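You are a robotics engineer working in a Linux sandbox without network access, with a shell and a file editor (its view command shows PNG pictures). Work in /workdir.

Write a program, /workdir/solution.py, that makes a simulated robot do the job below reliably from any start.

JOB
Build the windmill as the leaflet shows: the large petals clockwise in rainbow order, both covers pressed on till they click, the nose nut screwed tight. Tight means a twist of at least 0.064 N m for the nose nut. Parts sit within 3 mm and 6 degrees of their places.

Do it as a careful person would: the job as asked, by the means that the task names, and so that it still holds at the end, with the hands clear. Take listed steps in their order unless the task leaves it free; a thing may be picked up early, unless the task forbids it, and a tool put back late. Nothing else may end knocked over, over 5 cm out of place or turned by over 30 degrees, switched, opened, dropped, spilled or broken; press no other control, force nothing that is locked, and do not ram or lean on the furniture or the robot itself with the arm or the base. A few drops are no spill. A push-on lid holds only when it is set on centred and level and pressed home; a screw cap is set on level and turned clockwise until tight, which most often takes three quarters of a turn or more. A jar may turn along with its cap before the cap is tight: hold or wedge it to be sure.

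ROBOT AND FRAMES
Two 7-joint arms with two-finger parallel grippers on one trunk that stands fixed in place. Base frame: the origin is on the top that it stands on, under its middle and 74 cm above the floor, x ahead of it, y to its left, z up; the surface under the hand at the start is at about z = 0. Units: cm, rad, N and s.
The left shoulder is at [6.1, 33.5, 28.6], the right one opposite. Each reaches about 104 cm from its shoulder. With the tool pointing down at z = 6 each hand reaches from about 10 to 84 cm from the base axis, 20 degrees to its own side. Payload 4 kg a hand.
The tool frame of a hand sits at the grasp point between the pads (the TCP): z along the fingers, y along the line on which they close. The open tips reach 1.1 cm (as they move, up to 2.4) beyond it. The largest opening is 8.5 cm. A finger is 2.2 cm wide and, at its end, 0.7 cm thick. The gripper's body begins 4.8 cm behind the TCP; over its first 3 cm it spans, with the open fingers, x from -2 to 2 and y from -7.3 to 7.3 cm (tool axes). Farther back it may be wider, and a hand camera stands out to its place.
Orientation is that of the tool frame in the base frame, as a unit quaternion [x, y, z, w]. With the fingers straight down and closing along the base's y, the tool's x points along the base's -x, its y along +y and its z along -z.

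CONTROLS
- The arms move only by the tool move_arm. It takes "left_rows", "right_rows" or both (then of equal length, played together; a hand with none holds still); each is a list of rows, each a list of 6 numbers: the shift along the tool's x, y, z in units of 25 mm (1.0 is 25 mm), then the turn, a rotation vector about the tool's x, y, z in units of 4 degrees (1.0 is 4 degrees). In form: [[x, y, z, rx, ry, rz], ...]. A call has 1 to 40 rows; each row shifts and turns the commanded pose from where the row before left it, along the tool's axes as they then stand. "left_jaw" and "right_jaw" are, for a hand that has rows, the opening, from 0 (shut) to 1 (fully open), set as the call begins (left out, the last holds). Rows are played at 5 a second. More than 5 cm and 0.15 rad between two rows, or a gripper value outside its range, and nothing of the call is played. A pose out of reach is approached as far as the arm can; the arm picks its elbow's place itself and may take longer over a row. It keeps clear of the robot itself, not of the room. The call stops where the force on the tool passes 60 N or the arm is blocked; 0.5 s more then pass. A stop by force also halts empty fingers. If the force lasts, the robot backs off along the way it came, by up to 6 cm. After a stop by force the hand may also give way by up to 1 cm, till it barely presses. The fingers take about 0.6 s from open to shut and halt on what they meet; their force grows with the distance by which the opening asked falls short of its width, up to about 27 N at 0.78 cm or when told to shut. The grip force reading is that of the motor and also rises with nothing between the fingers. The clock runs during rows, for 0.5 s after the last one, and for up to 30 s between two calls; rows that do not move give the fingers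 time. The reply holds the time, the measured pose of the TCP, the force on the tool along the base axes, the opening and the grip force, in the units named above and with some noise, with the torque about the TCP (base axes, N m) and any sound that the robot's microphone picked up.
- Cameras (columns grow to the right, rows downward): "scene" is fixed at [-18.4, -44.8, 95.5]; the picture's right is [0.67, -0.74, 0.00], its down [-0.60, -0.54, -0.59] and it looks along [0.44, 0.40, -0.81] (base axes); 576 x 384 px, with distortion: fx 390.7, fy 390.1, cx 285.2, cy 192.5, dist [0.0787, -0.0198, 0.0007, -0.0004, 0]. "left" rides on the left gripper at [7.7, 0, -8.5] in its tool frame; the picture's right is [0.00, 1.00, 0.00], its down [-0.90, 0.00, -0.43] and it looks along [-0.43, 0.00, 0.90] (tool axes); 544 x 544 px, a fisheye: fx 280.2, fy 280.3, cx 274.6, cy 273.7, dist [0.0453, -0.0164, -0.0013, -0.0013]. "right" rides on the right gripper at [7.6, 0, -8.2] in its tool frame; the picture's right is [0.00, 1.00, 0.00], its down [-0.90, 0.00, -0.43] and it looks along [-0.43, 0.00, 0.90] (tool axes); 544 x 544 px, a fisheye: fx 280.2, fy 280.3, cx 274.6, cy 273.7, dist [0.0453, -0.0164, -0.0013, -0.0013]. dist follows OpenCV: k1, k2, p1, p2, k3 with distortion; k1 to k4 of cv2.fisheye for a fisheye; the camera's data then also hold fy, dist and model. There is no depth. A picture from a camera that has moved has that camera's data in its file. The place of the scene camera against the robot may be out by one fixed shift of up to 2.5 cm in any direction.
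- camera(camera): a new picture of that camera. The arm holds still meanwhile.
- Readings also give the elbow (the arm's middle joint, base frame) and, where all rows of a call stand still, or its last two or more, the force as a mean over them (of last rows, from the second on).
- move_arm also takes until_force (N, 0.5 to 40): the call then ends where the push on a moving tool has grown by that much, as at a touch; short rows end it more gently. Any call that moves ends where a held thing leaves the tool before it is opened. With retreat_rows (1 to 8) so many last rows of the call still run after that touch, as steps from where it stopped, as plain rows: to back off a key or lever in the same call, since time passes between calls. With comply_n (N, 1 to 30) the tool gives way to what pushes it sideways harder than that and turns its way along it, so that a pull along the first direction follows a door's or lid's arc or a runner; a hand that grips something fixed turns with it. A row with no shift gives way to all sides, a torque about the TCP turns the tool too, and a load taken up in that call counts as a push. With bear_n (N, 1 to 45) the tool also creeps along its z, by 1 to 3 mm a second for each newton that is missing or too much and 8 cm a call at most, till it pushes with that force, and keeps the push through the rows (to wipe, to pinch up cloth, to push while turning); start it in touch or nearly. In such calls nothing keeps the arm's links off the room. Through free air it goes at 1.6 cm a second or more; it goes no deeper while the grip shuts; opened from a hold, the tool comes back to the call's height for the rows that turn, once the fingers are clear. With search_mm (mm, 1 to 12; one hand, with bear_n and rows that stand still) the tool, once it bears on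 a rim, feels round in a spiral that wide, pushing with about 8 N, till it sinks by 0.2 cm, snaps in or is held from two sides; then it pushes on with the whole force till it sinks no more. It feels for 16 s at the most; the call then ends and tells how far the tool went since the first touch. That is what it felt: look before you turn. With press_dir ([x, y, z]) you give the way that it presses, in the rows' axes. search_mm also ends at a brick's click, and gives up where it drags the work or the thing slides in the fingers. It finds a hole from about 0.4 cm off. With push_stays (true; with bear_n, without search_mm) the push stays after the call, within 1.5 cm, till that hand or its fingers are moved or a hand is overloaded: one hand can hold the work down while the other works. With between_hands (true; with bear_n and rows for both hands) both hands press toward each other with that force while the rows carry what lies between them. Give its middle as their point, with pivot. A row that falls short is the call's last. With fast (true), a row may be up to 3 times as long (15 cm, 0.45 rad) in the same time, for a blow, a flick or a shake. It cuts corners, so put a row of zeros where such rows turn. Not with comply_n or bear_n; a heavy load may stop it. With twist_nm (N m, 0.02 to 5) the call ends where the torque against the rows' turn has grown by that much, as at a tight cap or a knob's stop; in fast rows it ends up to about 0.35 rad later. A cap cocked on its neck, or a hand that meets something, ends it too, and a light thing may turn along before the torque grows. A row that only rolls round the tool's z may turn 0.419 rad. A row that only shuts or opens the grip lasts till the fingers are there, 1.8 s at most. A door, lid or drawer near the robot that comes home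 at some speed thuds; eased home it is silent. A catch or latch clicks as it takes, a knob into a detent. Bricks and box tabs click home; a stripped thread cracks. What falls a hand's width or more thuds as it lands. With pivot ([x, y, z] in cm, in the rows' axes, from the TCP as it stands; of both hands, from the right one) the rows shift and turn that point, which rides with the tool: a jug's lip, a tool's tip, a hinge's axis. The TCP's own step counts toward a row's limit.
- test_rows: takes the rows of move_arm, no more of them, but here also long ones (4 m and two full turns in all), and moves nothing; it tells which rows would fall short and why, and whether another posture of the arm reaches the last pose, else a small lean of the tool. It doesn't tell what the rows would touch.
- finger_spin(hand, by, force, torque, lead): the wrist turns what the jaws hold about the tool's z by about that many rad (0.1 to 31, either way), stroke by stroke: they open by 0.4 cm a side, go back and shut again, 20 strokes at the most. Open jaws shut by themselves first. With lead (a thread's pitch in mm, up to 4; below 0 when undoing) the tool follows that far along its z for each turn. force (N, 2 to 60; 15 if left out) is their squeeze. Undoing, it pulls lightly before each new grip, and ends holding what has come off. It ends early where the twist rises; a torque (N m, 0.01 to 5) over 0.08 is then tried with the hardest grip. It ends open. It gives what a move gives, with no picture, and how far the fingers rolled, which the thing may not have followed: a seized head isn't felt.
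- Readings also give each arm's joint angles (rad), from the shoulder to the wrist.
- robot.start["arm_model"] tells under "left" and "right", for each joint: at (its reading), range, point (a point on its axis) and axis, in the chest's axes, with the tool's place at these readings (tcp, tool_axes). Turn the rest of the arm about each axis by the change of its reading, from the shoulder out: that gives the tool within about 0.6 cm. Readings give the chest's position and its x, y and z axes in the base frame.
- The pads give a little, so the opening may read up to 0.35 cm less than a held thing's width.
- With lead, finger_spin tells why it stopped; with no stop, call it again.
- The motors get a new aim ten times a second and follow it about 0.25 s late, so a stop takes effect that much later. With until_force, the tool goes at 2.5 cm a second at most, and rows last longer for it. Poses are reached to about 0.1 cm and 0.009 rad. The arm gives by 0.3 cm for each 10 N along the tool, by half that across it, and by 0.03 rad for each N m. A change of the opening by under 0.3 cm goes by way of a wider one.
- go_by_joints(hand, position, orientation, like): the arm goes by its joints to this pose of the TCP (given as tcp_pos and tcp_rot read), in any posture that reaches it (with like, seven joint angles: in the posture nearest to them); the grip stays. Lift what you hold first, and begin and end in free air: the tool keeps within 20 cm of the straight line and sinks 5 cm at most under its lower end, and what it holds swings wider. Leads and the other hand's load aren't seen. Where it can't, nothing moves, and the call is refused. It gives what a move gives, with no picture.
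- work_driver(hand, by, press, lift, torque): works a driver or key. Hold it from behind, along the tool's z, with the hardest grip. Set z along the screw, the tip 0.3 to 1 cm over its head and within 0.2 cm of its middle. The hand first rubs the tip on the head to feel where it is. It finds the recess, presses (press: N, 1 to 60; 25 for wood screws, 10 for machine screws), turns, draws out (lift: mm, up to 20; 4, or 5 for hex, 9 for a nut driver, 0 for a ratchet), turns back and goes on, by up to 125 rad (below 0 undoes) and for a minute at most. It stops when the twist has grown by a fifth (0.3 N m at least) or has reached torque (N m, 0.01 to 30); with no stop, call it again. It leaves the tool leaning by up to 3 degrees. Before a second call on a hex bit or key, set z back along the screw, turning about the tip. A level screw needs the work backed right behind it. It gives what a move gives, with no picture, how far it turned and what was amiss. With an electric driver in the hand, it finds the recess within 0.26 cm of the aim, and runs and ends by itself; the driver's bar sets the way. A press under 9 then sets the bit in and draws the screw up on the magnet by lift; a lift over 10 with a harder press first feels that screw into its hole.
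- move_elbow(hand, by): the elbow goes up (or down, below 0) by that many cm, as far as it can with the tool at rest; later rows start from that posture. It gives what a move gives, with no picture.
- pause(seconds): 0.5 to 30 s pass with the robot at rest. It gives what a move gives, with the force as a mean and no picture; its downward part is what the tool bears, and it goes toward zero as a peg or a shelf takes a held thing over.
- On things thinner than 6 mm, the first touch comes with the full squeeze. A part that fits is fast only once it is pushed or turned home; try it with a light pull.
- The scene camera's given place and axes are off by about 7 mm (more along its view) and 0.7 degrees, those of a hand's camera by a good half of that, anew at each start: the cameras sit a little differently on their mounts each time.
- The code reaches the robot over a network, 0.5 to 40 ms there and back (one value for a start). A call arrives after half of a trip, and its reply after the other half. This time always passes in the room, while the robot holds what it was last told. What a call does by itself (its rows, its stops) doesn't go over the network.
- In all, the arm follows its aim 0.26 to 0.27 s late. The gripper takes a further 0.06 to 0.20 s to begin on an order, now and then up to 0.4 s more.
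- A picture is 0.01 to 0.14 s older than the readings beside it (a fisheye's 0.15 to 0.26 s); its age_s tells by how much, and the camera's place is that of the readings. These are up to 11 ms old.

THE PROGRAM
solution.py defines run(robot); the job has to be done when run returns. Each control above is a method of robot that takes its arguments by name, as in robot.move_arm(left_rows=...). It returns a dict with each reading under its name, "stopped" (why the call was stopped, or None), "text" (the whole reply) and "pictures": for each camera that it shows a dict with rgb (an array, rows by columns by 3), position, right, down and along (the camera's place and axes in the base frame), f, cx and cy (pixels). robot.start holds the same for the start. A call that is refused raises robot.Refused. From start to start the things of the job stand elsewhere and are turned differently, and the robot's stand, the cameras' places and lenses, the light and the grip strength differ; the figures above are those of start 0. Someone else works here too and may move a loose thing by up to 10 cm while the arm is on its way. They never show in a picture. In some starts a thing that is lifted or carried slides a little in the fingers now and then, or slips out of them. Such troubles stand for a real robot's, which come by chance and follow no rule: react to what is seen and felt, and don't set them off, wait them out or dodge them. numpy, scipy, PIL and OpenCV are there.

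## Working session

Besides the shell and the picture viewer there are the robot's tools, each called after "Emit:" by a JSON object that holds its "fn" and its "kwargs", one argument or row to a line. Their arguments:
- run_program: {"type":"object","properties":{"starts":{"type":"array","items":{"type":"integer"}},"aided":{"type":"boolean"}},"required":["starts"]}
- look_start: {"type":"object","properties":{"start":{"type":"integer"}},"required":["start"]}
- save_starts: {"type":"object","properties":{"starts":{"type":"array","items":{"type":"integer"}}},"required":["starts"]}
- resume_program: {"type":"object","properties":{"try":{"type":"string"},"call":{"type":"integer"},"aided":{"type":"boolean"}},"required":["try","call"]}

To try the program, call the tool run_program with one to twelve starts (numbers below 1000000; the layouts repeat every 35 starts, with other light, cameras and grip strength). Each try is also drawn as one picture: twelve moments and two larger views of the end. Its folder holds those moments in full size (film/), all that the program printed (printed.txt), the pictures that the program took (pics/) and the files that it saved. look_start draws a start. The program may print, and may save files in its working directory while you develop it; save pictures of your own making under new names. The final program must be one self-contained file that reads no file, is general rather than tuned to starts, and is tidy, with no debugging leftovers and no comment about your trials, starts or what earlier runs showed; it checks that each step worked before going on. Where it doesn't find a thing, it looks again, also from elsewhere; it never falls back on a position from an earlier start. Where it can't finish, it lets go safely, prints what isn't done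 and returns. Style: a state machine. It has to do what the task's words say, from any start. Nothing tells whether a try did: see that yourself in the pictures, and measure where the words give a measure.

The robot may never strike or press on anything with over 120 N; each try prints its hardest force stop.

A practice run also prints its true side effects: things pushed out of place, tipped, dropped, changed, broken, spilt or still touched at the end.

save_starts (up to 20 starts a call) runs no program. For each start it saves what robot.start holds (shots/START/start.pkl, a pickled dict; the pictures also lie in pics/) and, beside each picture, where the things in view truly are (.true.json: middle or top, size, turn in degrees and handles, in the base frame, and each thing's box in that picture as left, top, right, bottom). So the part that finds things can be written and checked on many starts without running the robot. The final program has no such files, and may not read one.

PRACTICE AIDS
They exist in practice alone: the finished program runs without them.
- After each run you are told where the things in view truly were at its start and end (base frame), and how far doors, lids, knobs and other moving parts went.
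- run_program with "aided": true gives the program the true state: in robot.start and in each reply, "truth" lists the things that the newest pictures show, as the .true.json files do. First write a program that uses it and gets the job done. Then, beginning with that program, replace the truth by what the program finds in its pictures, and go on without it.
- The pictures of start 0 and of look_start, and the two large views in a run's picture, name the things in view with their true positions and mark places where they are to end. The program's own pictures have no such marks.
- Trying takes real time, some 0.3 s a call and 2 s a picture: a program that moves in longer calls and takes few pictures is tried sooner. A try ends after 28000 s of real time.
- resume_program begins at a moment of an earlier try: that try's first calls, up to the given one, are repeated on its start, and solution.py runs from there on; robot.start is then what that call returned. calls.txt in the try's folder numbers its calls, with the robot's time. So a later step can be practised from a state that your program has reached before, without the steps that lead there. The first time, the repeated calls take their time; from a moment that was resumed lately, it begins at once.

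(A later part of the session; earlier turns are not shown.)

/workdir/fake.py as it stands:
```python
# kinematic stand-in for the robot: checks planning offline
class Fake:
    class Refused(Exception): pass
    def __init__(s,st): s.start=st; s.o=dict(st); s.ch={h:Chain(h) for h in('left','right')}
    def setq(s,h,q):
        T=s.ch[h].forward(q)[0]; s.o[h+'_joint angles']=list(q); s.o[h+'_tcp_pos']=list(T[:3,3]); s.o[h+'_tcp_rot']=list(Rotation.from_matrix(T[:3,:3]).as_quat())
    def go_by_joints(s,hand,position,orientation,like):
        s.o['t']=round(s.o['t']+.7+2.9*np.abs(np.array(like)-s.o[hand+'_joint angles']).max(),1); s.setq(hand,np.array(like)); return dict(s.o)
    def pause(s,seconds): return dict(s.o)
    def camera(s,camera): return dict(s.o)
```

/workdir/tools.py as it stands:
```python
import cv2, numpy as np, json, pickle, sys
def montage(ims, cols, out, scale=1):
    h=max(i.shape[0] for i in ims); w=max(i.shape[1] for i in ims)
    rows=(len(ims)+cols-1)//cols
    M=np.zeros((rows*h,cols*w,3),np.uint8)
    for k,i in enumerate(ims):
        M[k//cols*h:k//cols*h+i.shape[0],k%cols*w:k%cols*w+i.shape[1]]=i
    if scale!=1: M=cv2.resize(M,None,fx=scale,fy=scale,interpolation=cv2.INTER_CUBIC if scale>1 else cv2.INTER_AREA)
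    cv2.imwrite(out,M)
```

View /workdir/tmp/v.png

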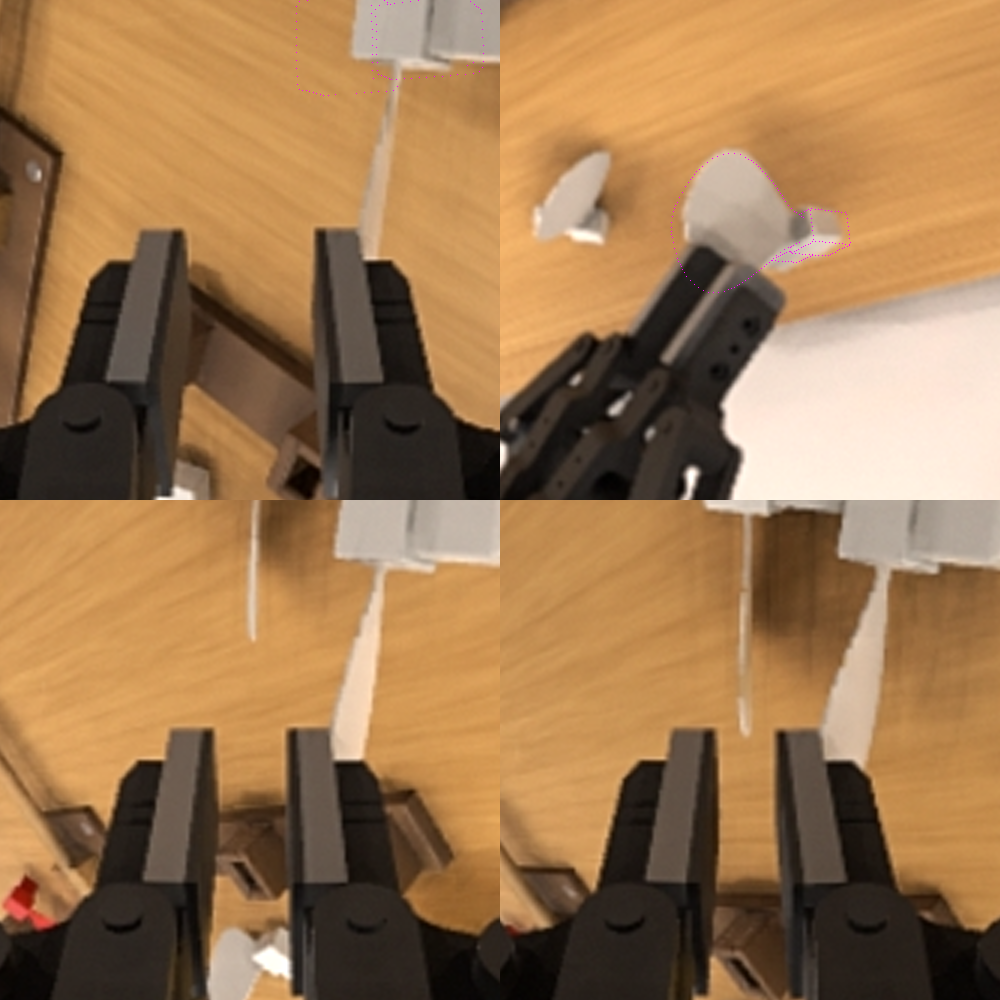

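```bash
cd /workdir && wc -l src/* && cat src/k_job.py
```

```text
    97 src/a_geom.py
   132 src/b_shape.py
   125 src/c_kit.py
   158 src/d_view.py
   220 src/e_fit.py
   243 src/f_find.py
   212 src/g_bench.py
   152 src/h_chain.py
   314 src/i_arm.py
   380 src/j_plan.py
   664 src/k_job.py
  2697 total


# ----------------------------------------------------------------------------------------------
# The job, as a state machine
# ----------------------------------------------------------------------------------------------

ATTEMPTS = 12
NUT_TWIST, NUT_PITCH_MM = 0.13, 0.8
# Where the left hand looks, the right one opposite: a spot from the axle's foot, a distance, a side and a lean.
OUTLOOKS = [(10, 36, 0, 40, 120, -10), (-12, 34, 0, 38, 60, -10), (-10, 4, 0, 38, 30, -10),
            (0, 0, 9, 20, 70, 20), (0, 0, 9, 20, -70, 20)]
# The offsets at which a part is tried, one after the other, where it catches.
PROBES = [np.zeros(3)] * 2 + [circle(r, 0, 6)[k] for r in (0.14, 0.28) for k in (0, 2, 4, 5, 1, 3)]


class State(enum.Enum):
    """Each state is the method of Job with its name, which returns the next state."""

    (SURVEY, CHOOSE, SEARCH, SHOVE, PICK, DECIDE, HAND_OVER, LAY_DOWN, INSERT, LOWER, PRESS, TIGHTEN, LET_GO,
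     INSPECT, RECOVER, CHECK_FINGERS, FINISH) = range(17)


class Job:
    def __init__(self, robot):
        self.robot, self.bench, self.room = robot, Bench(), Room()
        self.arms = left, right = Arm(robot, "left", self.room), Arm(robot, "right", self.room)
        left.other, right.other = right, left
        self.random = np.random.default_rng(5)
        self.part = self.arm = self.reach = self.seat = self.aside = self.pinch = None
        self.clearing, self.clear_of_rotor = False, set()
        self.inspection_due, self.clicked = False, set()
        self.attempts, self.searches = collections.Counter(), collections.Counter()
        self.failed_grips = []
        self.setbacks = self.passes = 0
        self.nut_turned = 0.0

    def run(self, state=State.SURVEY):
        while state:
            try:
                state = getattr(self, state.name.lower())()
            except Exception as trouble:  # whatever goes wrong, the hands must let go and get clear
                print(f"{self.part.name if self.part else 'survey'}: {trouble}")
                if state is State.FINISH:
                    return
                if state in (State.PICK, State.HAND_OVER, State.INSERT):
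                    self.blame_grip()
                if state in (State.INSERT, State.LOWER, State.PRESS, State.TIGHTEN, State.LET_GO):
                    self.inspection_due = True
                self.attempts[self.part] += 1
                self.setbacks += 1
                state = State.RECOVER if self.attempts[self.part] < ATTEMPTS else State.FINISH

    def blame_grip(self):
        """Makes the present grip, and those like it, a worse choice for this part from now on."""
        self.failed_grips.append((self.part, self.arm.side, self.arm.grip.pose))

    # Looking

    def screens(self, arm):
        """What may hide things from an arm's camera, besides its own gripper."""
        return [arm.other.gripper] + [a.carried for a in self.arms if a.load]

    def look(self, arm):
        view = arm.look()
        self.bench.notice(view, self.screens(arm))
        return view

    def look_round(self, variation):
        """Pictures of the whole table, and of the axle from near by."""
        views = []
        for arm in self.arms:
            arm.other.park()
            s = arm.chain.sign
            for x, y, z, distance, side, lean in OUTLOOKS:
                dx, dy, more_side, more_lean = variation * self.random.uniform([-9, -9, -70, 0], [9, 9, 70, 35])
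                spot = self.room.axle + [x + dx, s * y + dy, z * (1 - variation)]
                views.append(look_at(arm, spot, distance, rad(s * side + more_side), rad(lean + more_lean)))
        return [view for view in views if view]

    def look_near(self, arm, spot, distance, lean):
        """Pictures of a spot from three sides."""
        arm.other.park()
        views = [look_at(arm, spot, distance, rad(side), rad(lean)) for side in (-70, 70, 180)]
        return [view for view in views if view]

    def survey(self):
        """Finds the cradle, then looks all over the table for the parts."""
        for arm in self.arms:
            arm.camera = Camera(self.robot.start, arm.side)
        views = [View(self.robot.start, arm.camera) for arm in self.arms]
        for view in views:
            mount_from_fingers(view)
        cradle = find_cradle(views)
        for arm in self.arms:
            if not cradle:
                spot = self.random.uniform([25, 0, 0], [40, 25 * arm.chain.sign, 0])
                views += self.look_near(arm, spot, 45, 0)
                cradle = find_cradle(views)
        if not cradle:
            raise Trouble("the cradle is not in sight")
        self.room.axle = cradle.pose[:3, 3]
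        views += self.look_round(0.3 if self.attempts[None] else 0)
        if not self.bench.calibrate(cradle, views) and self.attempts[None] < 3:
            self.bench = Bench()
            raise Trouble("the pictures do not agree on where the axle is")
        self.room.axle, self.room.leaflet = self.bench.foot, self.bench.leaflet.pose
        self.bench.find_parts(views)
        return State.CHOOSE

    def sought(self):
        """The lost parts that are needed now, or that have not yet been looked for twice."""
        return [p for p in self.bench.lost if p is self.part or self.searches[p] < 2]

    def search(self):
        """Looks for a lost part: round the place where it may be, else all over."""
        bench, part = self.bench, self.sought()[0]
        spot = bench.clue(part)
        self.searches[part] += 1
        if spot is None:
            views = self.look_round(1)
        else:
            arm = min(self.arms, key=lambda a: abs(length(spot - a.chain.shoulder) - 45))
            views = self.look_near(arm, spot * [1, 1, 0], 30, 15)
        for view in views:
            bench.notice(view, [])
        lost = bench.lost
        for hub in [p for p in bench.built if p.shape in SOCKETS][-1:]:
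            bench.follow_hub(hub, clearest(views, hub.middle, [], 3), [])
        if self.part in lost:
            bench.find_in_seat(self.part, views)
        bench.find_parts(views)
        self.clear_of_rotor -= set(lost)
        for found in set(lost) - set(bench.lost):
            self.searches[found] = 0
            note("found", found.name, found.middle, np.round(tilt_of(found.pose), 2))  #D
        if part.pose is None and spot is not None:
            bench.shunned.append(spot)
        if self.part.pose is None and part is self.part and spot is None:
            raise Trouble("it is not in sight")
        if self.part.pose is not None and self.part.shape not in (*COVERS, NUT):
            seat, aside, above, lean = bench.off_seat(self.part)
            if max(aside, above) < 0.35 and lean < 0.15:
                self.build_in(seat)
        return State.CHOOSE

    def surroundings(self, arm):
        return neighbours(arm.carried.middle, self.bench.others(), 20) + [arm.other.gripper]

    def check_hold(self, arm, view):
        """Measures how the load sits in the fingers, with the other hand's camera too if it has slid.

        Tells whether the hold is good enough to build the part in."""
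        load, others, pads = arm.carried, self.surroundings(arm), arm.pads
        snug = -0.5 < arm.opening - arm.grip.width < 0.35
        if support(load, [view], others)[1] < max(0.7 * support(load, [view], [])[1], 25):
            note("hold hidden", snug)  #D
            return snug
        sight = apply(inverse(pads), view.eye)
        axes = pads @ turn(Y * math.atan2(sight[0], sight[2]))
        held = refine(as_held(load), [view], others, HELD * [1, 1, 1, 1, 0.01 if load.shape is NUT else 1, 1], axes)
        mark = likeness(held, [view], others)
        rival = find_in_hand(load, pads, [view], others)
        slid = likeness(rival, [view], others) > mark + 0.1 and gap(rival.pose, held.pose)[0] > 0.1
        distance, angle = gap(pads, held.pose @ inverse(load.pose) @ pads)
        note("hold", np.round([mark, distance, angle], 2), slid, "%.2f" % likeness(rival, [view], others), arm.opening)  #D
        if mark > (CRISP if load.shape is LARGE_PETAL else LIKELY) and distance < 0.25 and angle < 0.14 and not slid:
            arm.load = load.at(inverse(arm.tool) @ held.pose)
            return snug
        return self.find_hold(arm, [view] + self.look_at_load(arm)) and snug

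    def look_at_load(self, arm):
        """A picture of an arm's load by the other hand, past the nearer finger, if it can get there."""
        back = arm.other.chain.shoulder - arm.carried.middle
        past_finger = 0.8 * arm.tool[:3, 0] - np.sign(back @ arm.tool[:3, 1]) * arm.tool[:3, 1]
        side = math.atan2(*past_finger[1::-1]) - math.atan2(*back[1::-1])
        view = look_at(arm.other, arm.carried.middle, 22, side, rad(45))
        arm.other.park()
        return [view] if view else []

    def find_hold(self, arm, views, enough=DOUBTFUL):
        """Finds the load anew between the pads; tells whether it did."""
        others = self.surroundings(arm) + [arm.gripper]
        seen = find_in_hand(arm.carried, arm.pads, views, others)
        note("find_hold", len(views), "%.2f" % likeness(seen, views, others), untwist(inverse(arm.pads) @ seen.pose @ inverse(arm.carried.pose) @ arm.pads).round(2))  #D
        if likeness(seen, views, others) < enough:
            return False
        arm.load = arm.load.at(inverse(arm.tool) @ seen.pose)
        return seen.shape is not NUT or not arm.grip.fitting or tilt_of(DOWN @ arm.load.pose) < 0.1

    # Planning

    def with_rotor(self, things):
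        return things + [Thing("rotor", ROTOR, None, self.bench.axle.pose)]

    def in_the_way(self, part):
        """Whether the windmill will have made the part hard to pick up by the time that its turn comes."""
        bench, now = self.bench, self.bench.others(part)
        if length(part.middle[:2] - bench.foot[:2]) > 30:
            return False
        hub, first_petal = bench.parts[1:3]
        later = now + [hub.at(bench.seats(hub)[0])] if part is first_petal else self.with_rotor(now)
        if is_covered(part, later):
            return True
        costs = [plan_take(self.arms, part, things)[0] for things in (now, later)]
        return costs[1] > costs[0] + 3

    def building_cost(self, arm, limit):
        """The cost of building the part in from this hold, if need be by way of the other hand."""
        cost = plan_insert(arm, self.part, self.bench, limit).cost
        return min([cost] + [PASSING_COST + entry[0] for entry in (partners(arm) if cost > PASSING_COST else ())])

    def plan(self, part, clearing):
        """Chooses the arm and the grip for a part by all that is to follow, and gives the state that comes next."""
        things = self.bench.others(part)
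        spots = {arm.side: list(free_spots(arm, part, self.bench, part.middle)) for arm in self.arms}
        self.part, self.clearing = part, clearing

        def onward(arm, limit):
            failures = sum(p is part and side == arm.side and sum(gap(grip, arm.grip.pose) * np.array([1, 4])) < 1.5
                           for p, side, grip in self.failed_grips)
            limit -= 2 * failures ** 2
            cost, detour = (limit, 0) if clearing else (self.building_cost(arm, limit), RESTING_COST)
            if cost > detour:
                cost = detour + plan_put(arm, *resting_places(arm, spots[arm.side]), things, 6, cost - detour).cost
            return cost + 2 * failures ** 2 if cost < limit - 1e-6 else np.inf

        cost, arm, grip, reach = plan_take(self.arms, part, things, onward)
        if not arm:
            return State.SHOVE
        self.arm, self.reach, arm.grip = arm, reach, grip
        note("PLAN", part.name, "clearing" * clearing, arm.side, "cost %.1f" % cost, "w", grip.width, "dir", (-grip.pose[:3, 2]).round(2), part.middle.round(0))  #D
        return State.PICK

    def choose(self):
        """The next part in the leaflet's order, after any that the large hub and its petals would shut in."""
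        bench = self.bench
        self.part = (bench.waiting or bench.parts[-1:])[0]
        if self.pinch:
            return State.CHECK_FINGERS
        if self.sought():
            return State.SEARCH
        if self.inspection_due and bench.built and bench.built[-1] not in self.clicked:
            return State.INSPECT
        self.inspection_due = False
        if not bench.waiting:
            return State.FINISH
        for part in bench.loose[1:] if self.part.shape in (LARGE_HUB, LARGE_PETAL) else ():
            if part not in self.clear_of_rotor and self.attempts[part] < 4 and self.in_the_way(part):
                return self.plan(part, clearing=True)
            self.clear_of_rotor.add(part)
        return self.plan(self.part, clearing=False)

    # Handling

    def shove(self):
        """Pushes a part that no grip reaches along the table, into the open."""
        part, bench = self.part, self.bench
        arm, reach, push = plan_shove(self.arms, part, bench.others(part))
        if not arm:
            bench.lose(part)
            raise Trouble("there is no way to pick it up")
        note("shove", part.name, arm.side, reach.cost, push, reach.way[0][:3, 3])  #D
        arm.other.park()
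        arm.set_opening(0)
        arm.go(reach.q)
        self.look(arm)
        if part.pose is None:
            raise Trouble("it is no longer where it was")
        bench.lose(part, part.middle + push)
        if arm.glide(*reach.way[-2::-1], step=0.7, until_force=4)["stopped"]:
            raise Trouble("the fingers met something on their way in")
        arm.lower(0.8, 2)
        arm.glide(moved(arm.tool, push), step=0.4, until_force=8, bear_n=2, press_dir=(-arm.tool[2, :3]).tolist())
        arm.glide(moved(arm.tool, 0.5 * Z - unit(push)), until_force=8)
        arm.rise(5)
        self.attempts[part] += 1
        return State.CHOOSE if self.attempts[part] < ATTEMPTS else State.FINISH

    def pick(self):
        arm, part, bench, way = self.arm, self.part, self.bench, self.reach.way
        held, nearby = inverse(way[0]) @ part.pose, neighbours(part.middle, bench.loose, 20)
        self.setbacks = self.passes = 0
        arm.other.park()
        arm.set_opening(arm.grip.opening)
        arm.go(self.reach.q)
        views = [self.look(arm)]
        if not set(nearby) & set(bench.lost):
            arm.glide(*way[-2:0:-1], way[0] @ shift(z=-3), until_force=10)
            views.append(self.look(arm))
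        if part.pose is not None:
            bench.confirm(part, views)
        if set(nearby) & set(bench.lost):
            raise Trouble("something is no longer where it was")
        place, lift = part.pose, first_lift(part, bench.others(part))
        seat, aside, above, lean = (None, np.inf, 0, 0) if self.clearing else bench.off_seat(part)
< truncated lines 309-375 >
...gripper_bulk(giver.opening).cloud)
        if room < 0.1 or gap(expected, giver.load.pose)[1] > 0.3:
            raise Trouble("it has slid too far for the other hand")
        self.take(taker, giver.carried.pose, held)
        self.arm = taker
        if giver.grip.width == SNAGGED:
            self.pull_off(giver, taker)
        self.release(giver, PLAY, 11)
        self.pinch = None
        giver.park()
        return State.DECIDE

    def pull_off(self, giver, taker):
        """Frees a snagged blade. A slanting pull levers it off the finger more easily than a straight one."""
        across, _, ahead = apply(inverse(giver.pads), taker.pads[:3, 3])
        giver.load = None
        if giver.back_off(11, math.atan2(across, ahead) - math.copysign(0.8, across), step=0.5) or length(giver.force) > 6:
            self.release(taker, PLAY)
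            raise Trouble("it is still snagged on a finger")

    def plan_rest(self):
        """A resting place for the load from which it is easy to go on: (pose, reach, whether it lies stably)."""
        arm, part, bench = self.arm, self.part, self.bench
        seats, costs = resting_places(arm, list(free_spots(arm, part, bench, arm.carried.middle)))
        hassle, plans = self.setbacks * self.random.random(len(costs)), []
        things = self.with_rotor(bench.others()) if self.clearing else bench.others()
        good = 3 if self.clearing else 7 + PASSING_COST * (part.shape is SMALL_PETAL)

        def onward(hand, limit):
            if self.clearing:
                return 0 if is_handy(hand.grip, part.shape) else np.inf
            return self.building_cost(hand, limit)

        for _ in range(12):
            reach = plan_put(arm.alone, seats, costs + hassle, bench.others(), 6, np.inf)
            if not reach.way:
                break
            seat = seats[reach.choice]
            stable = any(length(seat[2, :3] - rest[2, :3]) < 0.05 for rest in part.shape.rests)
            later = plan_take(self.arms, part.at(seat), things, onward, good + 12)[0] if stable else good
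            note("rest?", seat[:2, 3].round(), "%.0f" % np.degrees(yaw_of(seat)), "%.1f %.1f" % (reach.cost, later))  #D
            plans.append((reach.cost - hassle[reach.choice] + later, seat, reach, stable))
            if later <= good or len(plans) > 3 and min(plan[0] for plan in plans) < good + 5:
                break
            hassle += [2 * (distance < 12) + 2 * (angle < 0.6) for distance, angle in (gap(s, seat) for s in seats)]
        if not plans:
            raise Trouble("there is no place to lay it down")
        return min(plans, key=lambda plan: plan[0])[1:]

    def lay_down(self):
        """Lays the part on a free stretch of the table."""
        arm, part, bench = self.arm, self.part, self.bench
        self.attempts[part] += 1
        if not self.clearing:
            self.blame_grip()
        seat, reach, stable = self.plan_rest()
        arm.other.park()
        arm.go(reach.q)
        arm.glide(*reach.way[-2:0:-1], moved(reach.way[0], 1.5 * Z), until_force=4)
        for _ in range(3):
            if arm.tool[2, 3] > reach.way[0][2, 3] + 0.2:
                arm.glide(moved(reach.way[0], -0.1 * Z), step=0.2, until_force=2.5)
        place = arm.carried.pose
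        note("rest", stable, untwist(inverse(seat) @ place).round(2))  #D
        if gap(place, seat)[0] > 0.5 and self.setbacks < 2:
            bench.shunned.append(arm.carried.middle)
            raise Trouble("it has met something above the table")
        bench.place(part, moved(place, -lowest_point(part.shape, place) * Z))
        if not stable or gap(place, seat)[0] > 0.3:
            bench.lose(part)
        self.clear_of_rotor.add(part)
        self.release(arm)
        self.look(arm)
        arm.rise()
        return State.CHOOSE if self.attempts[part] < ATTEMPTS else State.FINISH

    # Building

    def over_seat(self, height, aside=0 * Z):
        """The tool pose that holds the part at a height above its seat."""
        return moved(self.seat @ inverse(self.arm.load.pose), height * Z + aside)

    @property
    def height(self):
        return (self.arm.carried.pose - self.seat)[2, 3]

    def pass_gate(self, gate, centre):
        """Feels for the way past a place where the part may catch. Gives the offset at which it went through."""
        level = gate
        for probe in PROBES:
            self.arm.settle(self.over_seat(level + 0.3, centre + probe), until_force=6)
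            reply = self.arm.glide(self.over_seat(level - 0.45, centre + probe), step=0.15, until_force=4)
            note("gate", np.round(level, 2), np.round(centre + probe, 2)[:2], reply["stopped"], untwist(inverse(self.seat) @ self.arm.carried.pose).round(2))  #D
            if not reply["stopped"]:
                return centre + probe
            level = max(level, self.height - 0.1)
            if level > gate + 0.45:
                break
        raise Trouble("it does not go in")

    def find_thread(self, gate):
        """Sets the nut on the thread, which is so when it sinks below where its underside meets the axle's tip."""
        arm, tip = self.arm, None
        for probe in [0.7 * arm.tool[:3, 1]] + PROBES:
            arm.settle(self.over_seat(gate + 0.4, probe), until_force=6)
            reply = arm.glide(self.over_seat(gate - 1.1, probe), step=0.15, until_force=4)
            note("thread", probe.round(2)[:2], reply["stopped"], untwist(inverse(self.seat) @ arm.carried.pose).round(2))  #D
            if not reply["stopped"]:
                break
            if tip is not None and self.height < tip - 0.25:
                return
            tip = self.height if tip is None else tip
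            arm.glide(moved(arm.tool, 0.5 * Z))
        raise Trouble("it does not go onto the thread")

    def insert(self):
        """Threads the part onto the axle, or sets it into its socket."""
        arm, part, bench, reach = self.arm, self.part, self.bench, self.reach
        gates, self.seat = gates_of(part.shape), bench.seats(part)[reach.choice]
        arm.other.park()
        arm.go(reach.q)
        hover = self.over_seat(gates[0] + 1)
        for way in ([], [t for t in reach.way[-2:0:-1] if t[2, 3] > hover[2, 3] + 1] + [hover]):
            if way:
                arm.glide(*way, until_force=8)
            view = self.look(arm)
            if not self.check_hold(arm, view):
                raise Trouble("it sits badly in the fingers")
            if way and part.shape in HUBS and not bench.follow_hub(bench.hub_of(part), [view], self.screens(arm)):
                raise Trouble("its hub is not seen on the axle")
            self.seat = bench.seats(part)[reach.choice]
            distance, angle = gap(hover, self.over_seat(gates[0] + 1))
            if distance > 0.8 or angle > 0.2:
                raise Trouble("it or its seat has shifted")
        if part.shape is NUT:
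            self.find_thread(gates[0])
            return State.TIGHTEN
        arm.heard, self.aside = "", 0 * Z
        for gate in gates:
            self.aside = self.pass_gate(gate, self.aside)
        return State.LOWER

    def lower(self):
        """Takes the part down to its seat. If it sticks, the grip is loosened so that it can right itself.

        A part that stays stuck is let go: pulling it out would lift what it is wedged in."""
        arm, is_cover = self.arm, self.part.shape in COVERS
        for attempt in range(9):
            if self.height > 1.5:
                arm.glide(self.over_seat(0.9, self.aside), step=0.5, until_force=6)
            reply = arm.glide(self.over_seat(-0.8, self.aside), step=0.15, until_force=4)
            note("down", untwist(inverse(self.seat) @ arm.carried.pose).round(2), arm.force, arm.heard)  #D
            if not attempt and not reply["stopped"] and not is_cover:
                raise Trouble("there is nothing for it to rest on")
            if self.height < (0.9 if is_cover else 0.3):
                break
            if attempt == 1 and not is_cover:
                arm.set_opening(arm.opening - 0.2)
            arm.rub()
            self.inspection_due = True
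        return State.PRESS if is_cover and self.height < 1.3 else State.LET_GO

    def press(self):
        """Presses a cover on till it clicks: first as it is held, then with the fingertips on its plate."""
        arm = self.arm
        self.bench.lose(self.part, self.seat[:3, 3])
        arm.load = None
        for force, gripping in ((10, True), (18, True), (18, False), (30, False), (40, False)):
            if "snap" in arm.heard:
                break
            if not gripping:
                arm.set_opening(arm.grip.width + RELEASE)
                arm.lower(1.2, 4)
            arm.rub()
            arm.lower(1 + force / 12, force, step=0.2)
            note("press", force, arm.tool[2, 3], arm.force, arm.heard)  #D
            arm.ease()
        return State.LET_GO

    def tighten(self):
        """Screws the nut on till the twist rises, and tries once more to make sure that it turns no further."""
        arm, stops = self.arm, 0
        lowest = self.over_seat(0)[2, 3]
        self.bench.lose(self.part, self.seat[:3, 3])
        arm.load = None
        for _ in range(12):
            reply = arm.call("finger_spin", hand=arm.side, by=9, force=20, torque=NUT_TWIST, lead=NUT_PITCH_MM)
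            self.nut_turned += reply["fingers rolled"]
            stops = stops + 1 if "twist" in (reply["stopped"] or "") else 0
            if "nothing" in (reply["stopped"] or ""):
                self.nut_turned = 0
                raise Trouble("it has come off the axle")
            note("spin", reply["fingers rolled"], reply["stopped"], arm.tool[:3, 3] - self.bench.foot, arm.heard)  #D
            if stops > 1 and reply["fingers rolled"] < 0.4:
                return State.LET_GO
            if stops and self.nut_turned < 12:
                arm.call("finger_spin", hand=arm.side, by=-self.nut_turned - 1, force=20, lead=-NUT_PITCH_MM)
                self.nut_turned = stops = 0
            arm.settle(shift(*self.seat[:2, 3], max(arm.tool[2, 3], lowest)) @ turn(Z * yaw_of(arm.tool @ DOWN)) @ DOWN,
                       until_force=6)
        raise Trouble("it does not get tight")

    def build_in(self, seat):
        self.bench.build_in(self.part, seat)
        if len(self.bench.built) > 2:
            self.room.rotor_top = max(p.cloud[:, 2].max() for p in self.bench.built)

    def let_go(self):
        """Leaves the part in its seat and looks at it. Before a cover goes on, and at the end, all is inspected."""
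        arm, part, bench = self.arm, self.part, self.bench
        arm.ease()
        self.build_in(self.seat)
        self.release(arm)
        view = self.look(arm)
        if part.shape in SOCKETS or part.shape in HUBS:
            bench.follow_hub(part if part.shape in SOCKETS else bench.hub_of(part), [view], [])
        if part.shape in COVERS and "snap" in arm.heard:
            self.clicked.add(part)
        elif part.shape in COVERS or not bench.is_seated(part, [view], 0.55, if_hidden=False):
            self.inspection_due = True
        if not bench.waiting or bench.waiting[0].shape in COVERS:
            self.inspection_due = True
        arm.rise()
        return State.CHOOSE

    def inspect(self):
        """Looks from three sides whether the uppermost parts are in their seats.

        Those that are not count as lost, and what lies under them is inspected next."""
        bench, top = self.bench, self.bench.built[-1]
        views = self.look_near(self.arm, np.r_[bench.foot[:2], top.middle[2]], 22, 35)
        hub = bench.hub_of(top) if top.shape in HUBS else top if top.shape in SOCKETS else None
        if hub:
            bench.follow_hub(hub, views, [])
        for self.part in [p for p in (bench.petals_of(hub) if top.shape in HUBS else [top])
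                          if not bench.is_seated(p, views, 0.28, if_hidden=True)]:
            bench.lose(self.part)
        if self.part.pose is None:
            raise Trouble("it is not in its seat")
        self.inspection_due = False
        return State.CHOOSE

    # When things go wrong, and the end

    def recover(self):
        """Gets both hands into free air, the empty one first."""
        for arm in self.arms:
            if arm.has_dropped:
                self.bench.lose(self.part, arm.carried.middle)
                arm.load = None
        for arm in sorted(self.arms, key=lambda a: a.load is not None):
            arm.ease()
            if not arm.load and arm.clearance(arm.q, arm.hand_balls()) < 0:
                arm.set_opening(max(arm.opening + RELEASE, 2))
                arm.back_off(RETREAT)
            arm.rise(3 if arm.load else 0)
        if not all(arm.route(arm.parked) for arm in self.arms):
            for arm in self.arms * 2:
                with contextlib.suppress(Trouble):
                    arm.park()
        if any(arm.load for arm in self.arms):
            return State.DECIDE
        return State.CHOOSE if self.bench.fixtures else State.SURVEY

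    def check_fingers(self):
        """A thin blade that has left the pads may be snagged on a finger. If so, the other hand pulls it off."""
        self.arm, self.part, held = self.pinch
        arm = self.arm
        self.bench.place(self.part, None)
        arm.load, arm.grip = self.part.at(held), Grip(inverse(held), SNAGGED, 0, False)
        views = [arm.look()] + self.look_at_load(arm)
        for finger in (shift(y=side * (arm.opening / 2 + 0.55)) for side in (0, -1, 1)):
            arm.load = self.part.at(finger @ held)
            if self.find_hold(arm, views, LIKELY):
                self.pinch = arm, self.part, inverse(finger) @ arm.load.pose
                return State.HAND_OVER
        arm.load = self.pinch = None
        return State.CHOOSE

    def set_down(self):
        """The last resort with a part in hand: straight down till it touches something."""
        self.arm.lower(max(lowest_point(self.part.shape, self.arm.carried.pose), 0.1), 3, step=0.5)
        self.release(self.arm)
        self.arm.rise()

    def finish(self):
        """Lets go of what is still held, takes the hands away and tells what is not done."""
        for step in (self.recover, self.lay_down, self.set_down):
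            with contextlib.suppress(Trouble):
                if step == self.recover or any(arm.load for arm in self.arms):
                    step()
        for arm in self.arms:
            with contextlib.suppress(Trouble):
                arm.park()
        for cover in self.bench.built:
            if cover.shape in COVERS and cover not in self.clicked:
                print(f"The {cover.name} is down in its seat, but no click was heard.")
        missing = ", ".join(part.name for part in self.bench.waiting)
        print(f"Not built in: {missing}." if missing else "The windmill is built.")


def run(robot):
    Job(robot).run()
```

```bash
cd /workdir && cat harness.py && cat tmp/t47.py && cat dev.py && cat build.py
```

```text
# ---- development harness ----
import resource,pickle,time,os,re,traceback
RESUMES=[('016_start2',177)]
_log=open('notes.txt','w'); _calls=[]
def note(*a): print('[%d %.0f]'%(len(_calls)+_base,next((c[2]['t'] for c in _calls[::-1] if 't' in c[2]),0)),*[re.sub(r'\s+',' ',re.sub(r'stopped in row (\d+).*as far along as the tool got',r'STOP\1',str(x))) for x in a],file=_log,flush=True)
def extra(r): return [l for l in r['text'].split('\n') if not re.match(r'(t:|left_|right_|chest|head pan|stops so far|truth|left joints allow|right joints allow)',l)]
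_base=0
np.set_printoptions(precision=3,suppress=True,linewidth=190)
SHAPES={k:v for k,v in globals().items() if isinstance(v,Shape)}
def snapshot(job):
    b=job.bench; ix=b.parts.index; nm={id(v):k for k,v in SHAPES.items()}
    return dict(fx=[(t.name,nm[id(t.shape)],t.colour,t.pose) for t in b.fixtures],parts=[p.pose for p in b.parts],built=[ix(p) for p in b.built],
      sockets={ix(p):k for p,k in b.sockets.items()},last={ix(p):k for p,k in b.last_seen.items()},clear=[ix(p) for p in job.clear_of_rotor],top=job.room.rotor_top,due=job.inspection_due,clicked=[ix(p) for p in job.clicked],
      part=ix(job.part) if job.part else None,arm=job.arms.index(job.arm) if job.arm else None,clearing=job.clearing,
      arms=[(a.camera.mount,a.load.pose if a.load else None,dict(vars(a.grip)) if a.grip else None) for a in job.arms])
def restore(job,d):
    b=job.bench
    b.fixtures=[Thing(n,SHAPES[s],c,p) for n,s,c,p in d['fx']]; b.axle,b.leaflet=b.fixtures[1:3]
    for p,q in zip(b.parts,d['parts']): b.place(p,q)
    b.built=[b.parts[i] for i in d['built']]; b.sockets={b.parts[i]:k for i,k in d['sockets'].items()}; b.last_seen={b.parts[i]:k for i,k in d['last'].items()}
    job.clear_of_rotor={b.parts[i] for i in d['clear']}; job.room.rotor_top=d['top']; job.inspection_due=d.get('due',False); job.clicked={b.parts[i] for i in d.get('clicked',[])}; job.room.axle=b.foot; job.room.leaflet=b.leaflet.pose
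    job.part=None if d['part'] is None else b.parts[d['part']]; job.arm=None if d['arm'] is None else job.arms[d['arm']]; job.clearing=d['clearing']
    for a,(m,l,g) in zip(job.arms,d['arms']):
        a.camera.mount=m; a.load=None if l is None else job.part.at(l); a.grip=g and Grip(**g)
def run(robot):
    global _base
    snaps={}
    class R:
        Refused=robot.Refused; start=robot.start
        def __getattr__(s,k):
            def f(**a):
                o=getattr(robot,k)(**a)
                _calls.append((k,a,{n:v for n,v in o.items() if n!='pictures'}))
                if k=='camera' and 'truth' in o: note('truth',[(t['name'][-9:],t['centre'][2],t['yaw'],t.get('tilt')) for t in o['truth'] if t['centre'][2]>7.5 and ('hub' in t['name'] or 'nut' in t['name'])])
                if k!='finger_spin' and [l for l in extra(o) if k!='camera' and not(a.get('until_force') and l.startswith('stopped') and 'changed by as much' in l)]: note('!',k,extra(o))
                return o
            return f
    state=State.SURVEY
    RESUME=None
    if robot.start['t']>1:
        import glob
        for run_,n in RESUMES:
            o=pickle.load(open(f'/workdir/runs/{run_}/log.pkl','rb')); c=[c[2] for c in o['calls'][:n-o['base']] if 't' in c[2]][-1]
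            if len(RESUMES)==1 or all(length(np.subtract(c[k],robot.start[k]))<.6 for k in('left_tcp_pos','right_tcp_pos')): RESUME=run_,n
        old=pickle.load(open(f'/workdir/runs/{RESUME[0]}/log.pkl','rb')); R.start=old['start']; _base=RESUME[1]
        job=Job(R()); name,d=old['snaps'].get(RESUME[1]) or ('CHOOSE',old['snaps'][min(old['snaps'],key=lambda k:abs(abs(k)-RESUME[1]))][1]); restore(job,d); state=State[name]
        for a in job.arms: a.read(robot.start)
    else: job=Job(R())
    def watch(name):
        inner=getattr(job,name.lower())
        def outer():
            if name in('CHOOSE','DECIDE') and job.bench.fixtures: snaps.setdefault(len(_calls)+_base,(name,snapshot(job)))
            if name not in('CHOOSE','PICK','DECIDE','LET_GO'): note(name)
            if STOP(job,name): note('stop'); return None
            try: return inner()
            except Trouble as t: note('TROUBLE',t); raise
            except Exception: note(traceback.format_exc()); raise
        setattr(job,name.lower(),outer)
    for st in State: watch(st.name)
    def see(inner):
        def outer(arm):
            v=inner(arm)
            if job.bench.fixtures: snaps[-len(_calls)-_base]=('LOOK',snapshot(job))
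            return v
        return outer
    Arm.look=see(Arm.look)
    EXPERIMENT(job)
    t0=time.time()
    try: job.run(state)
    except Exception: note(traceback.format_exc()); print(traceback.format_exc()[-600:])
    finally:
        note('real %.0f cpu %.0f MB %d'%(time.time()-t0,time.process_time(),resource.getrusage(0).ru_maxrss/1000))
        pickle.dump(dict(start=R.start,calls=_calls,base=_base,snaps=snaps),open('log.pkl','wb'))
def STOP(job,name): return job.attempts[job.part]>=7 and name!='FINISH'
def EXPERIMENT(job): pass
RESUMES=[('032_start35',35)]
def STOP(job,name): return len(_calls)>1500 or job.tunnels>=3 and name=='CHOOSE' and not job.pinch
def EXPERIMENT(job):
    rnd=np.random.default_rng(1); job.tunnels=0; turn_=[0]; take=job.take
    def choose():
        if STOP(job,'CHOOSE'): return None
        if job.pinch: return State.CHECK_FINGERS
        job.part=job.bench.parts[11+turn_[0]%2]
        job.attempts.clear()
        if job.part.pose is None: return State.SEARCH
        turn_[0]+=1
        return job.plan(job.part,True)
    job.choose=choose
    def take2(arm,place,held):
        if arm.grip.width!=BLADE_GRIP: return take(arm,place,held)
        target=place@inverse(held); up=target[:3,1]*np.sign(target[2,1])
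        arm.glide(target@shift(z=-1.8),until_force=8); arm.settle(target,until_force=6)
        out=[]
        for bias in (.12,.12,.2,.2,.3,.3,.15,.15,.1,.1):
            arm.glide(moved(target,bias*up))
            arm.set_opening(0); out.append(arm.opening)
            if arm.opening<EMPTY: break
            arm.set_opening(arm.grip.opening)
        note('tries',out)
        if arm.opening<EMPTY:
            job.tunnels+=1
            job.pinch=arm,job.part,held; arm.set_opening(arm.grip.opening)
            raise Trouble('tunnel')
        return take(arm,place,held)
    job.take=take2
exec(open('dev.py').read())
rp=Replay('038_start35')
ns=[n for n in rp.shots if 308<n<330]; print(ns)
ims=[]
for n in ns:
    job=rp.at(n); v=rp.view(n); R=job.arms[1]
    th=[R.load.at(R.tool@shift(y=R.opening/2+.55)@R.load.pose)] if R.load else []
    ims.append(draw(v,th,(R.tool@shift(z=3))[:3,3],250,3,1.2))
save(ims,cols=2)
for n in list(range(306,311))+list(range(326,334)):
    c=rp.call(n); r=c[2]
    print(n,c[0],[k+('=%.2f'%v if 'jaw' in k else '') for k,v in c[1].items()][:2],*[(r.get(s+'_gripper_width'),r.get(s+'_tcp_pos'),r.get(s+'_contact_force')) for s in('right',)],(r.get('stopped') or '')[:40])
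import glob,pickle,json,time,sys,os
for f in sorted(glob.glob('/workdir/src/*.py')): exec(compile(open(f).read(),f,'exec'))
from tools import montage
def note(*a): print('   ',*a)
np.set_printoptions(precision=3,suppress=True,linewidth=190)
PAL=np.array([[150,120,80],[255,180,220],[80,50,30],[255,255,255],[0,0,0],[255,0,0],[255,140,0],[255,255,0],[0,200,0],[0,160,160],[0,80,255],[160,0,255]],np.uint8)[:,::-1]
def truth(s):
    th={}
    for c in ('scene','left','right'):
        for t in json.load(open(f'shots/{s}/pics/000_{c}.true.json'))['things']: th[(t['name'],tuple(t['centre']))]=t
    return list(th.values())
def start(s): return pickle.load(open(f'shots/{s}/start.pkl','rb'))
def survey(path):
    log=pickle.load(open(path,'rb'))
    cams={s:Camera(log[0],s) for s in('left','right')}
    first=[View(log[0],cams[s]) for s in cams]
    for v in first: mount_from_fingers(v)
    return first,[View(e,cams[next(iter(e['pictures']))]) for e in log[1:]]
def draw(v,things,spot=None,half=None,zoom=2,gain=1.4):
    im=cv2.resize(np.clip(v.rgb[...,::-1]*float(gain),0,255).astype(np.uint8),None,fx=zoom,fy=zoom,interpolation=cv2.INTER_CUBIC)
    for t in things:
        ch,_=visible_edges(t,v,[o for o in things if o is not t])
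        for p in v.pixels(apply(t.pose,t.shape.points[ch])): cv2.circle(im,tuple(np.round((p+.5)*zoom-.5).astype(int)),0,(255,0,255) if t.colour in(GREEN,YELLOW,WHITE,TEAL) else (0,255,0))
    if spot is not None:
        c=np.clip((v.pixels(np.array(spot,float))*zoom).astype(int),half,544*zoom-half); im=im[c[1]-half:c[1]+half,c[0]-half:c[0]+half]
    return im
def zyx(T): return np.degrees(Rotation.from_matrix(T[:3,:3]).as_euler('ZYX')).round(0)
def world(path,cache=True):
    "bench+arms from a survey log"
    pk=path.replace('.pkl','_w.pkl'); st=pickle.load(open(path,'rb'))[0]
    exec(open('/workdir/fake.py').read(),globals())
    R=Fake(st); room=Room(); L,Rt=Arm(R,'left',room),Arm(R,'right',room); L.other,Rt.other=Rt,L
    b=Bench()
    if cache and os.path.exists(pk):
        fx,ps,m=pickle.load(open(pk,'rb'))
        b.fixtures=[Thing(n,sh,c,p) for (n,sh,c),p in zip([('cradle',CRADLE,None),('axle',AXLE,None),('leaflet',LEAFLET,None),('rack',LARGE_RACK,BROWN),('rack',LARGE_RACK,BROWN),('rack',SMALL_RACK,BROWN)],fx)]
        b.axle,b.leaflet=b.fixtures[1:3]
        for p,q in zip(b.parts,ps): p.pose=q
    else:
        first,views=survey(path); b.calibrate(find_cradle(first),first+views); b.find_parts(first+views); m=[v.camera.mount for v in first]
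        pickle.dump(([f.pose for f in b.fixtures],[p.pose for p in b.parts],m),open(pk,'wb'))
    L.camera.mount,Rt.camera.mount=m; room.axle=b.foot; room.leaflet=b.leaflet.pose
    return b,L,Rt,room
AX={0:(34,-3),1:(34,-8),2:(34,-13),3:(29,22),4:(34,17),5:(34,-3),6:(34,-3),7:(29,2),8:(34,-8),9:(34,-23),10:(34,-3),11:(34,-13),12:(34,-3),13:(34,7),14:(29,2),15:(34,17),16:(34,17),17:(29,-18),18:(34,17),19:(34,-13),20:(34,7),21:(34,-3),22:(34,-18),23:(34,17),24:(34,-3)}
def true_world(s):
    exec(open('/workdir/fake.py').read(),globals())
    R=Fake(start(s)); room=Room(); L,Rt=Arm(R,'left',room),Arm(R,'right',room); L.other,Rt.other=Rt,L
    b=Bench(); A=shift(*AX[s])
    b.fixtures=[Thing('cradle',CRADLE,None,A),Thing('axle',AXLE,None,A),Thing('leaflet',LEAFLET,None,A@shift(30,28)),Thing('rack',LARGE_RACK,BROWN,A@shift(-.5,19)),Thing('rack',LARGE_RACK,BROWN,A@shift(-.5,-19)),Thing('rack',SMALL_RACK,BROWN,A@shift(14.5,-17)@turn(Z*np.pi/2))]
    b.axle,b.leaflet=b.fixtures[1:3]; room.axle=b.foot; room.leaflet=b.leaflet.pose
    sh={'axle collar':COLLAR,'large hub':LARGE_HUB,'large petal':LARGE_PETAL,'small hub':SMALL_HUB,'small petal':SMALL_PETAL,'large hub cover':LARGE_COVER,'small hub cover':SMALL_COVER,'nose nut':NUT}
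    odd=[]
    for t in truth(s):
        if t['name'] not in sh: continue
        S=sh[t['name']]; T=turn(Z*rad(t['yaw']))
        if S.blades:
            if abs(t['tilt']-(38.5 if S is LARGE_PETAL else 81))<1.6: T=T@S.rests[0]
            elif t['tilt']<5: T=T@turn(Y*rad(t['tilt']))
            else: odd.append((t['name'],t['tilt'])); continue
        T=moved(T,np.array(t['centre'])-apply(T,S.middle))
        if not S.blades: T[2,3]=0
        next(p for p in b.parts if p.shape is S and p.pose is None).pose=T
    for a in (L,Rt): a.park()
    return b,L,Rt,room,odd
def sketch(b,part,half=22,k=8,tool=None,opening=2):
    im=np.full((2*half*k,2*half*k,3),(90,130,160),np.uint8); c=part.middle
    def px(p): return np.round(np.c_[c[1]-p[:,1]+half,c[0]-p[:,0]+half]*k).astype(np.int32)
    for t in sorted(b.others(),key=lambda t:t.middle[2]):
        col=(120,120,120) if t.colour is None else tuple(map(int,PAL[t.colour]))
        if t is part: col=(255,0,255)
        for sld in t.shape.solids+t.shape.blades:
            h=cv2.convexHull(px(apply(t.pose,sld))); cv2.fillPoly(im,[h],col); cv2.polylines(im,[h],True,(0,0,0))
    if tool is not None:
        for sld in gripper_bulk(opening).solids: cv2.polylines(im,[cv2.convexHull(px(apply(tool,sld)))],True,(255,255,0))
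    return im

# ---- replay of a harness run ----
import re as _re
_h=open('/workdir/harness.py').read()
exec(_h[_h.index('SHAPES='):_h.index('def run(robot)')])
class Replay:
    def __init__(s,run):
        s.dir=f'/workdir/runs/{run}'; s.log=pickle.load(open(s.dir+'/log.pkl','rb')); s.base=s.log['base']
        class R: start=s.log['start']; Refused=Exception
        s.job=Job(R()); s.bench=s.job.bench
        s.shots=[k+1+s.base for k,c in enumerate(s.log['calls']) if c[0]=='camera']
        s.files=sorted(glob.glob(s.dir+'/pics/*.png'),key=lambda f:int(f.split('/')[-1].split('_')[0])); s.files=s.files[len(s.files)-len(s.shots):]
    def call(s,n): return s.log['calls'][n-1-s.base]
    def at(s,n,look=True):
        sn=s.log['snaps']; k=-n if look and -n in sn else max(k for k in sn if 0<k<=n)
        restore(s.job,sn[k][1])
        r=next(c[2] for c in s.log['calls'][:n-s.base][::-1] if 't' in c[2])
        for a in s.job.arms: a.read(r)
        return s.job
    def view(s,n):
        name,args,_=s.call(n); side=args['camera']
        f=s.files[s.shots.index(n)]; assert side in f
        pic=json.load(open(f[:-4]+'.json')); pic['rgb']=cv2.imread(f)[...,::-1]
        arm=s.job.arms[side=='right']
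        return View({**s.call(n-1)[2],'pictures':{side:pic}},arm.camera)
    def arm(s,n): return s.job.arms[s.call(n)[1]['camera']=='right']
def crop(v,things,spot,half=200,zoom=3,gain=1.3): return draw(v,things,spot,half,zoom,gain)
def save(ims,name='tmp/v.png',cols=4):
    h=max(i.shape[0] for i in ims); w=max(i.shape[1] for i in ims); ims=[cv2.copyMakeBorder(i,0,h-i.shape[0],0,w-i.shape[1],0) for i in ims]
    cols=min(cols,len(ims)); ims+=[np.zeros_like(ims[0])]*(-len(ims)%cols)
    cv2.imwrite(name,np.vstack([np.hstack(ims[i:i+cols]) for i in range(0,len(ims),cols)]))
def survey_views(rp):
    "fresh cameras and all survey views of a run"
    for a in rp.job.arms: a.camera.mount=Camera(rp.log['start'],a.side).mount
    first=[View(rp.log['start'],a.camera) for a in rp.job.arms]
    for v in first: mount_from_fingers(v)
    k=min(k for k in rp.log['snaps'] if k>0)
    return first,[rp.view(n) for n in rp.shots if n<=k]
import glob,sys
parts=sorted(glob.glob('/workdir/src/*.py'))
extra=sys.argv[1:]
s=''.join(open(p).read() for p in parts+extra)
if not extra: s=''.join(l for l in s.splitlines(True) if not l.rstrip().endswith('#D'))
compile(s,'solution.py','exec'); open('/workdir/solution.py','w').write(s); print(len(s.splitlines()),'lines')
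```

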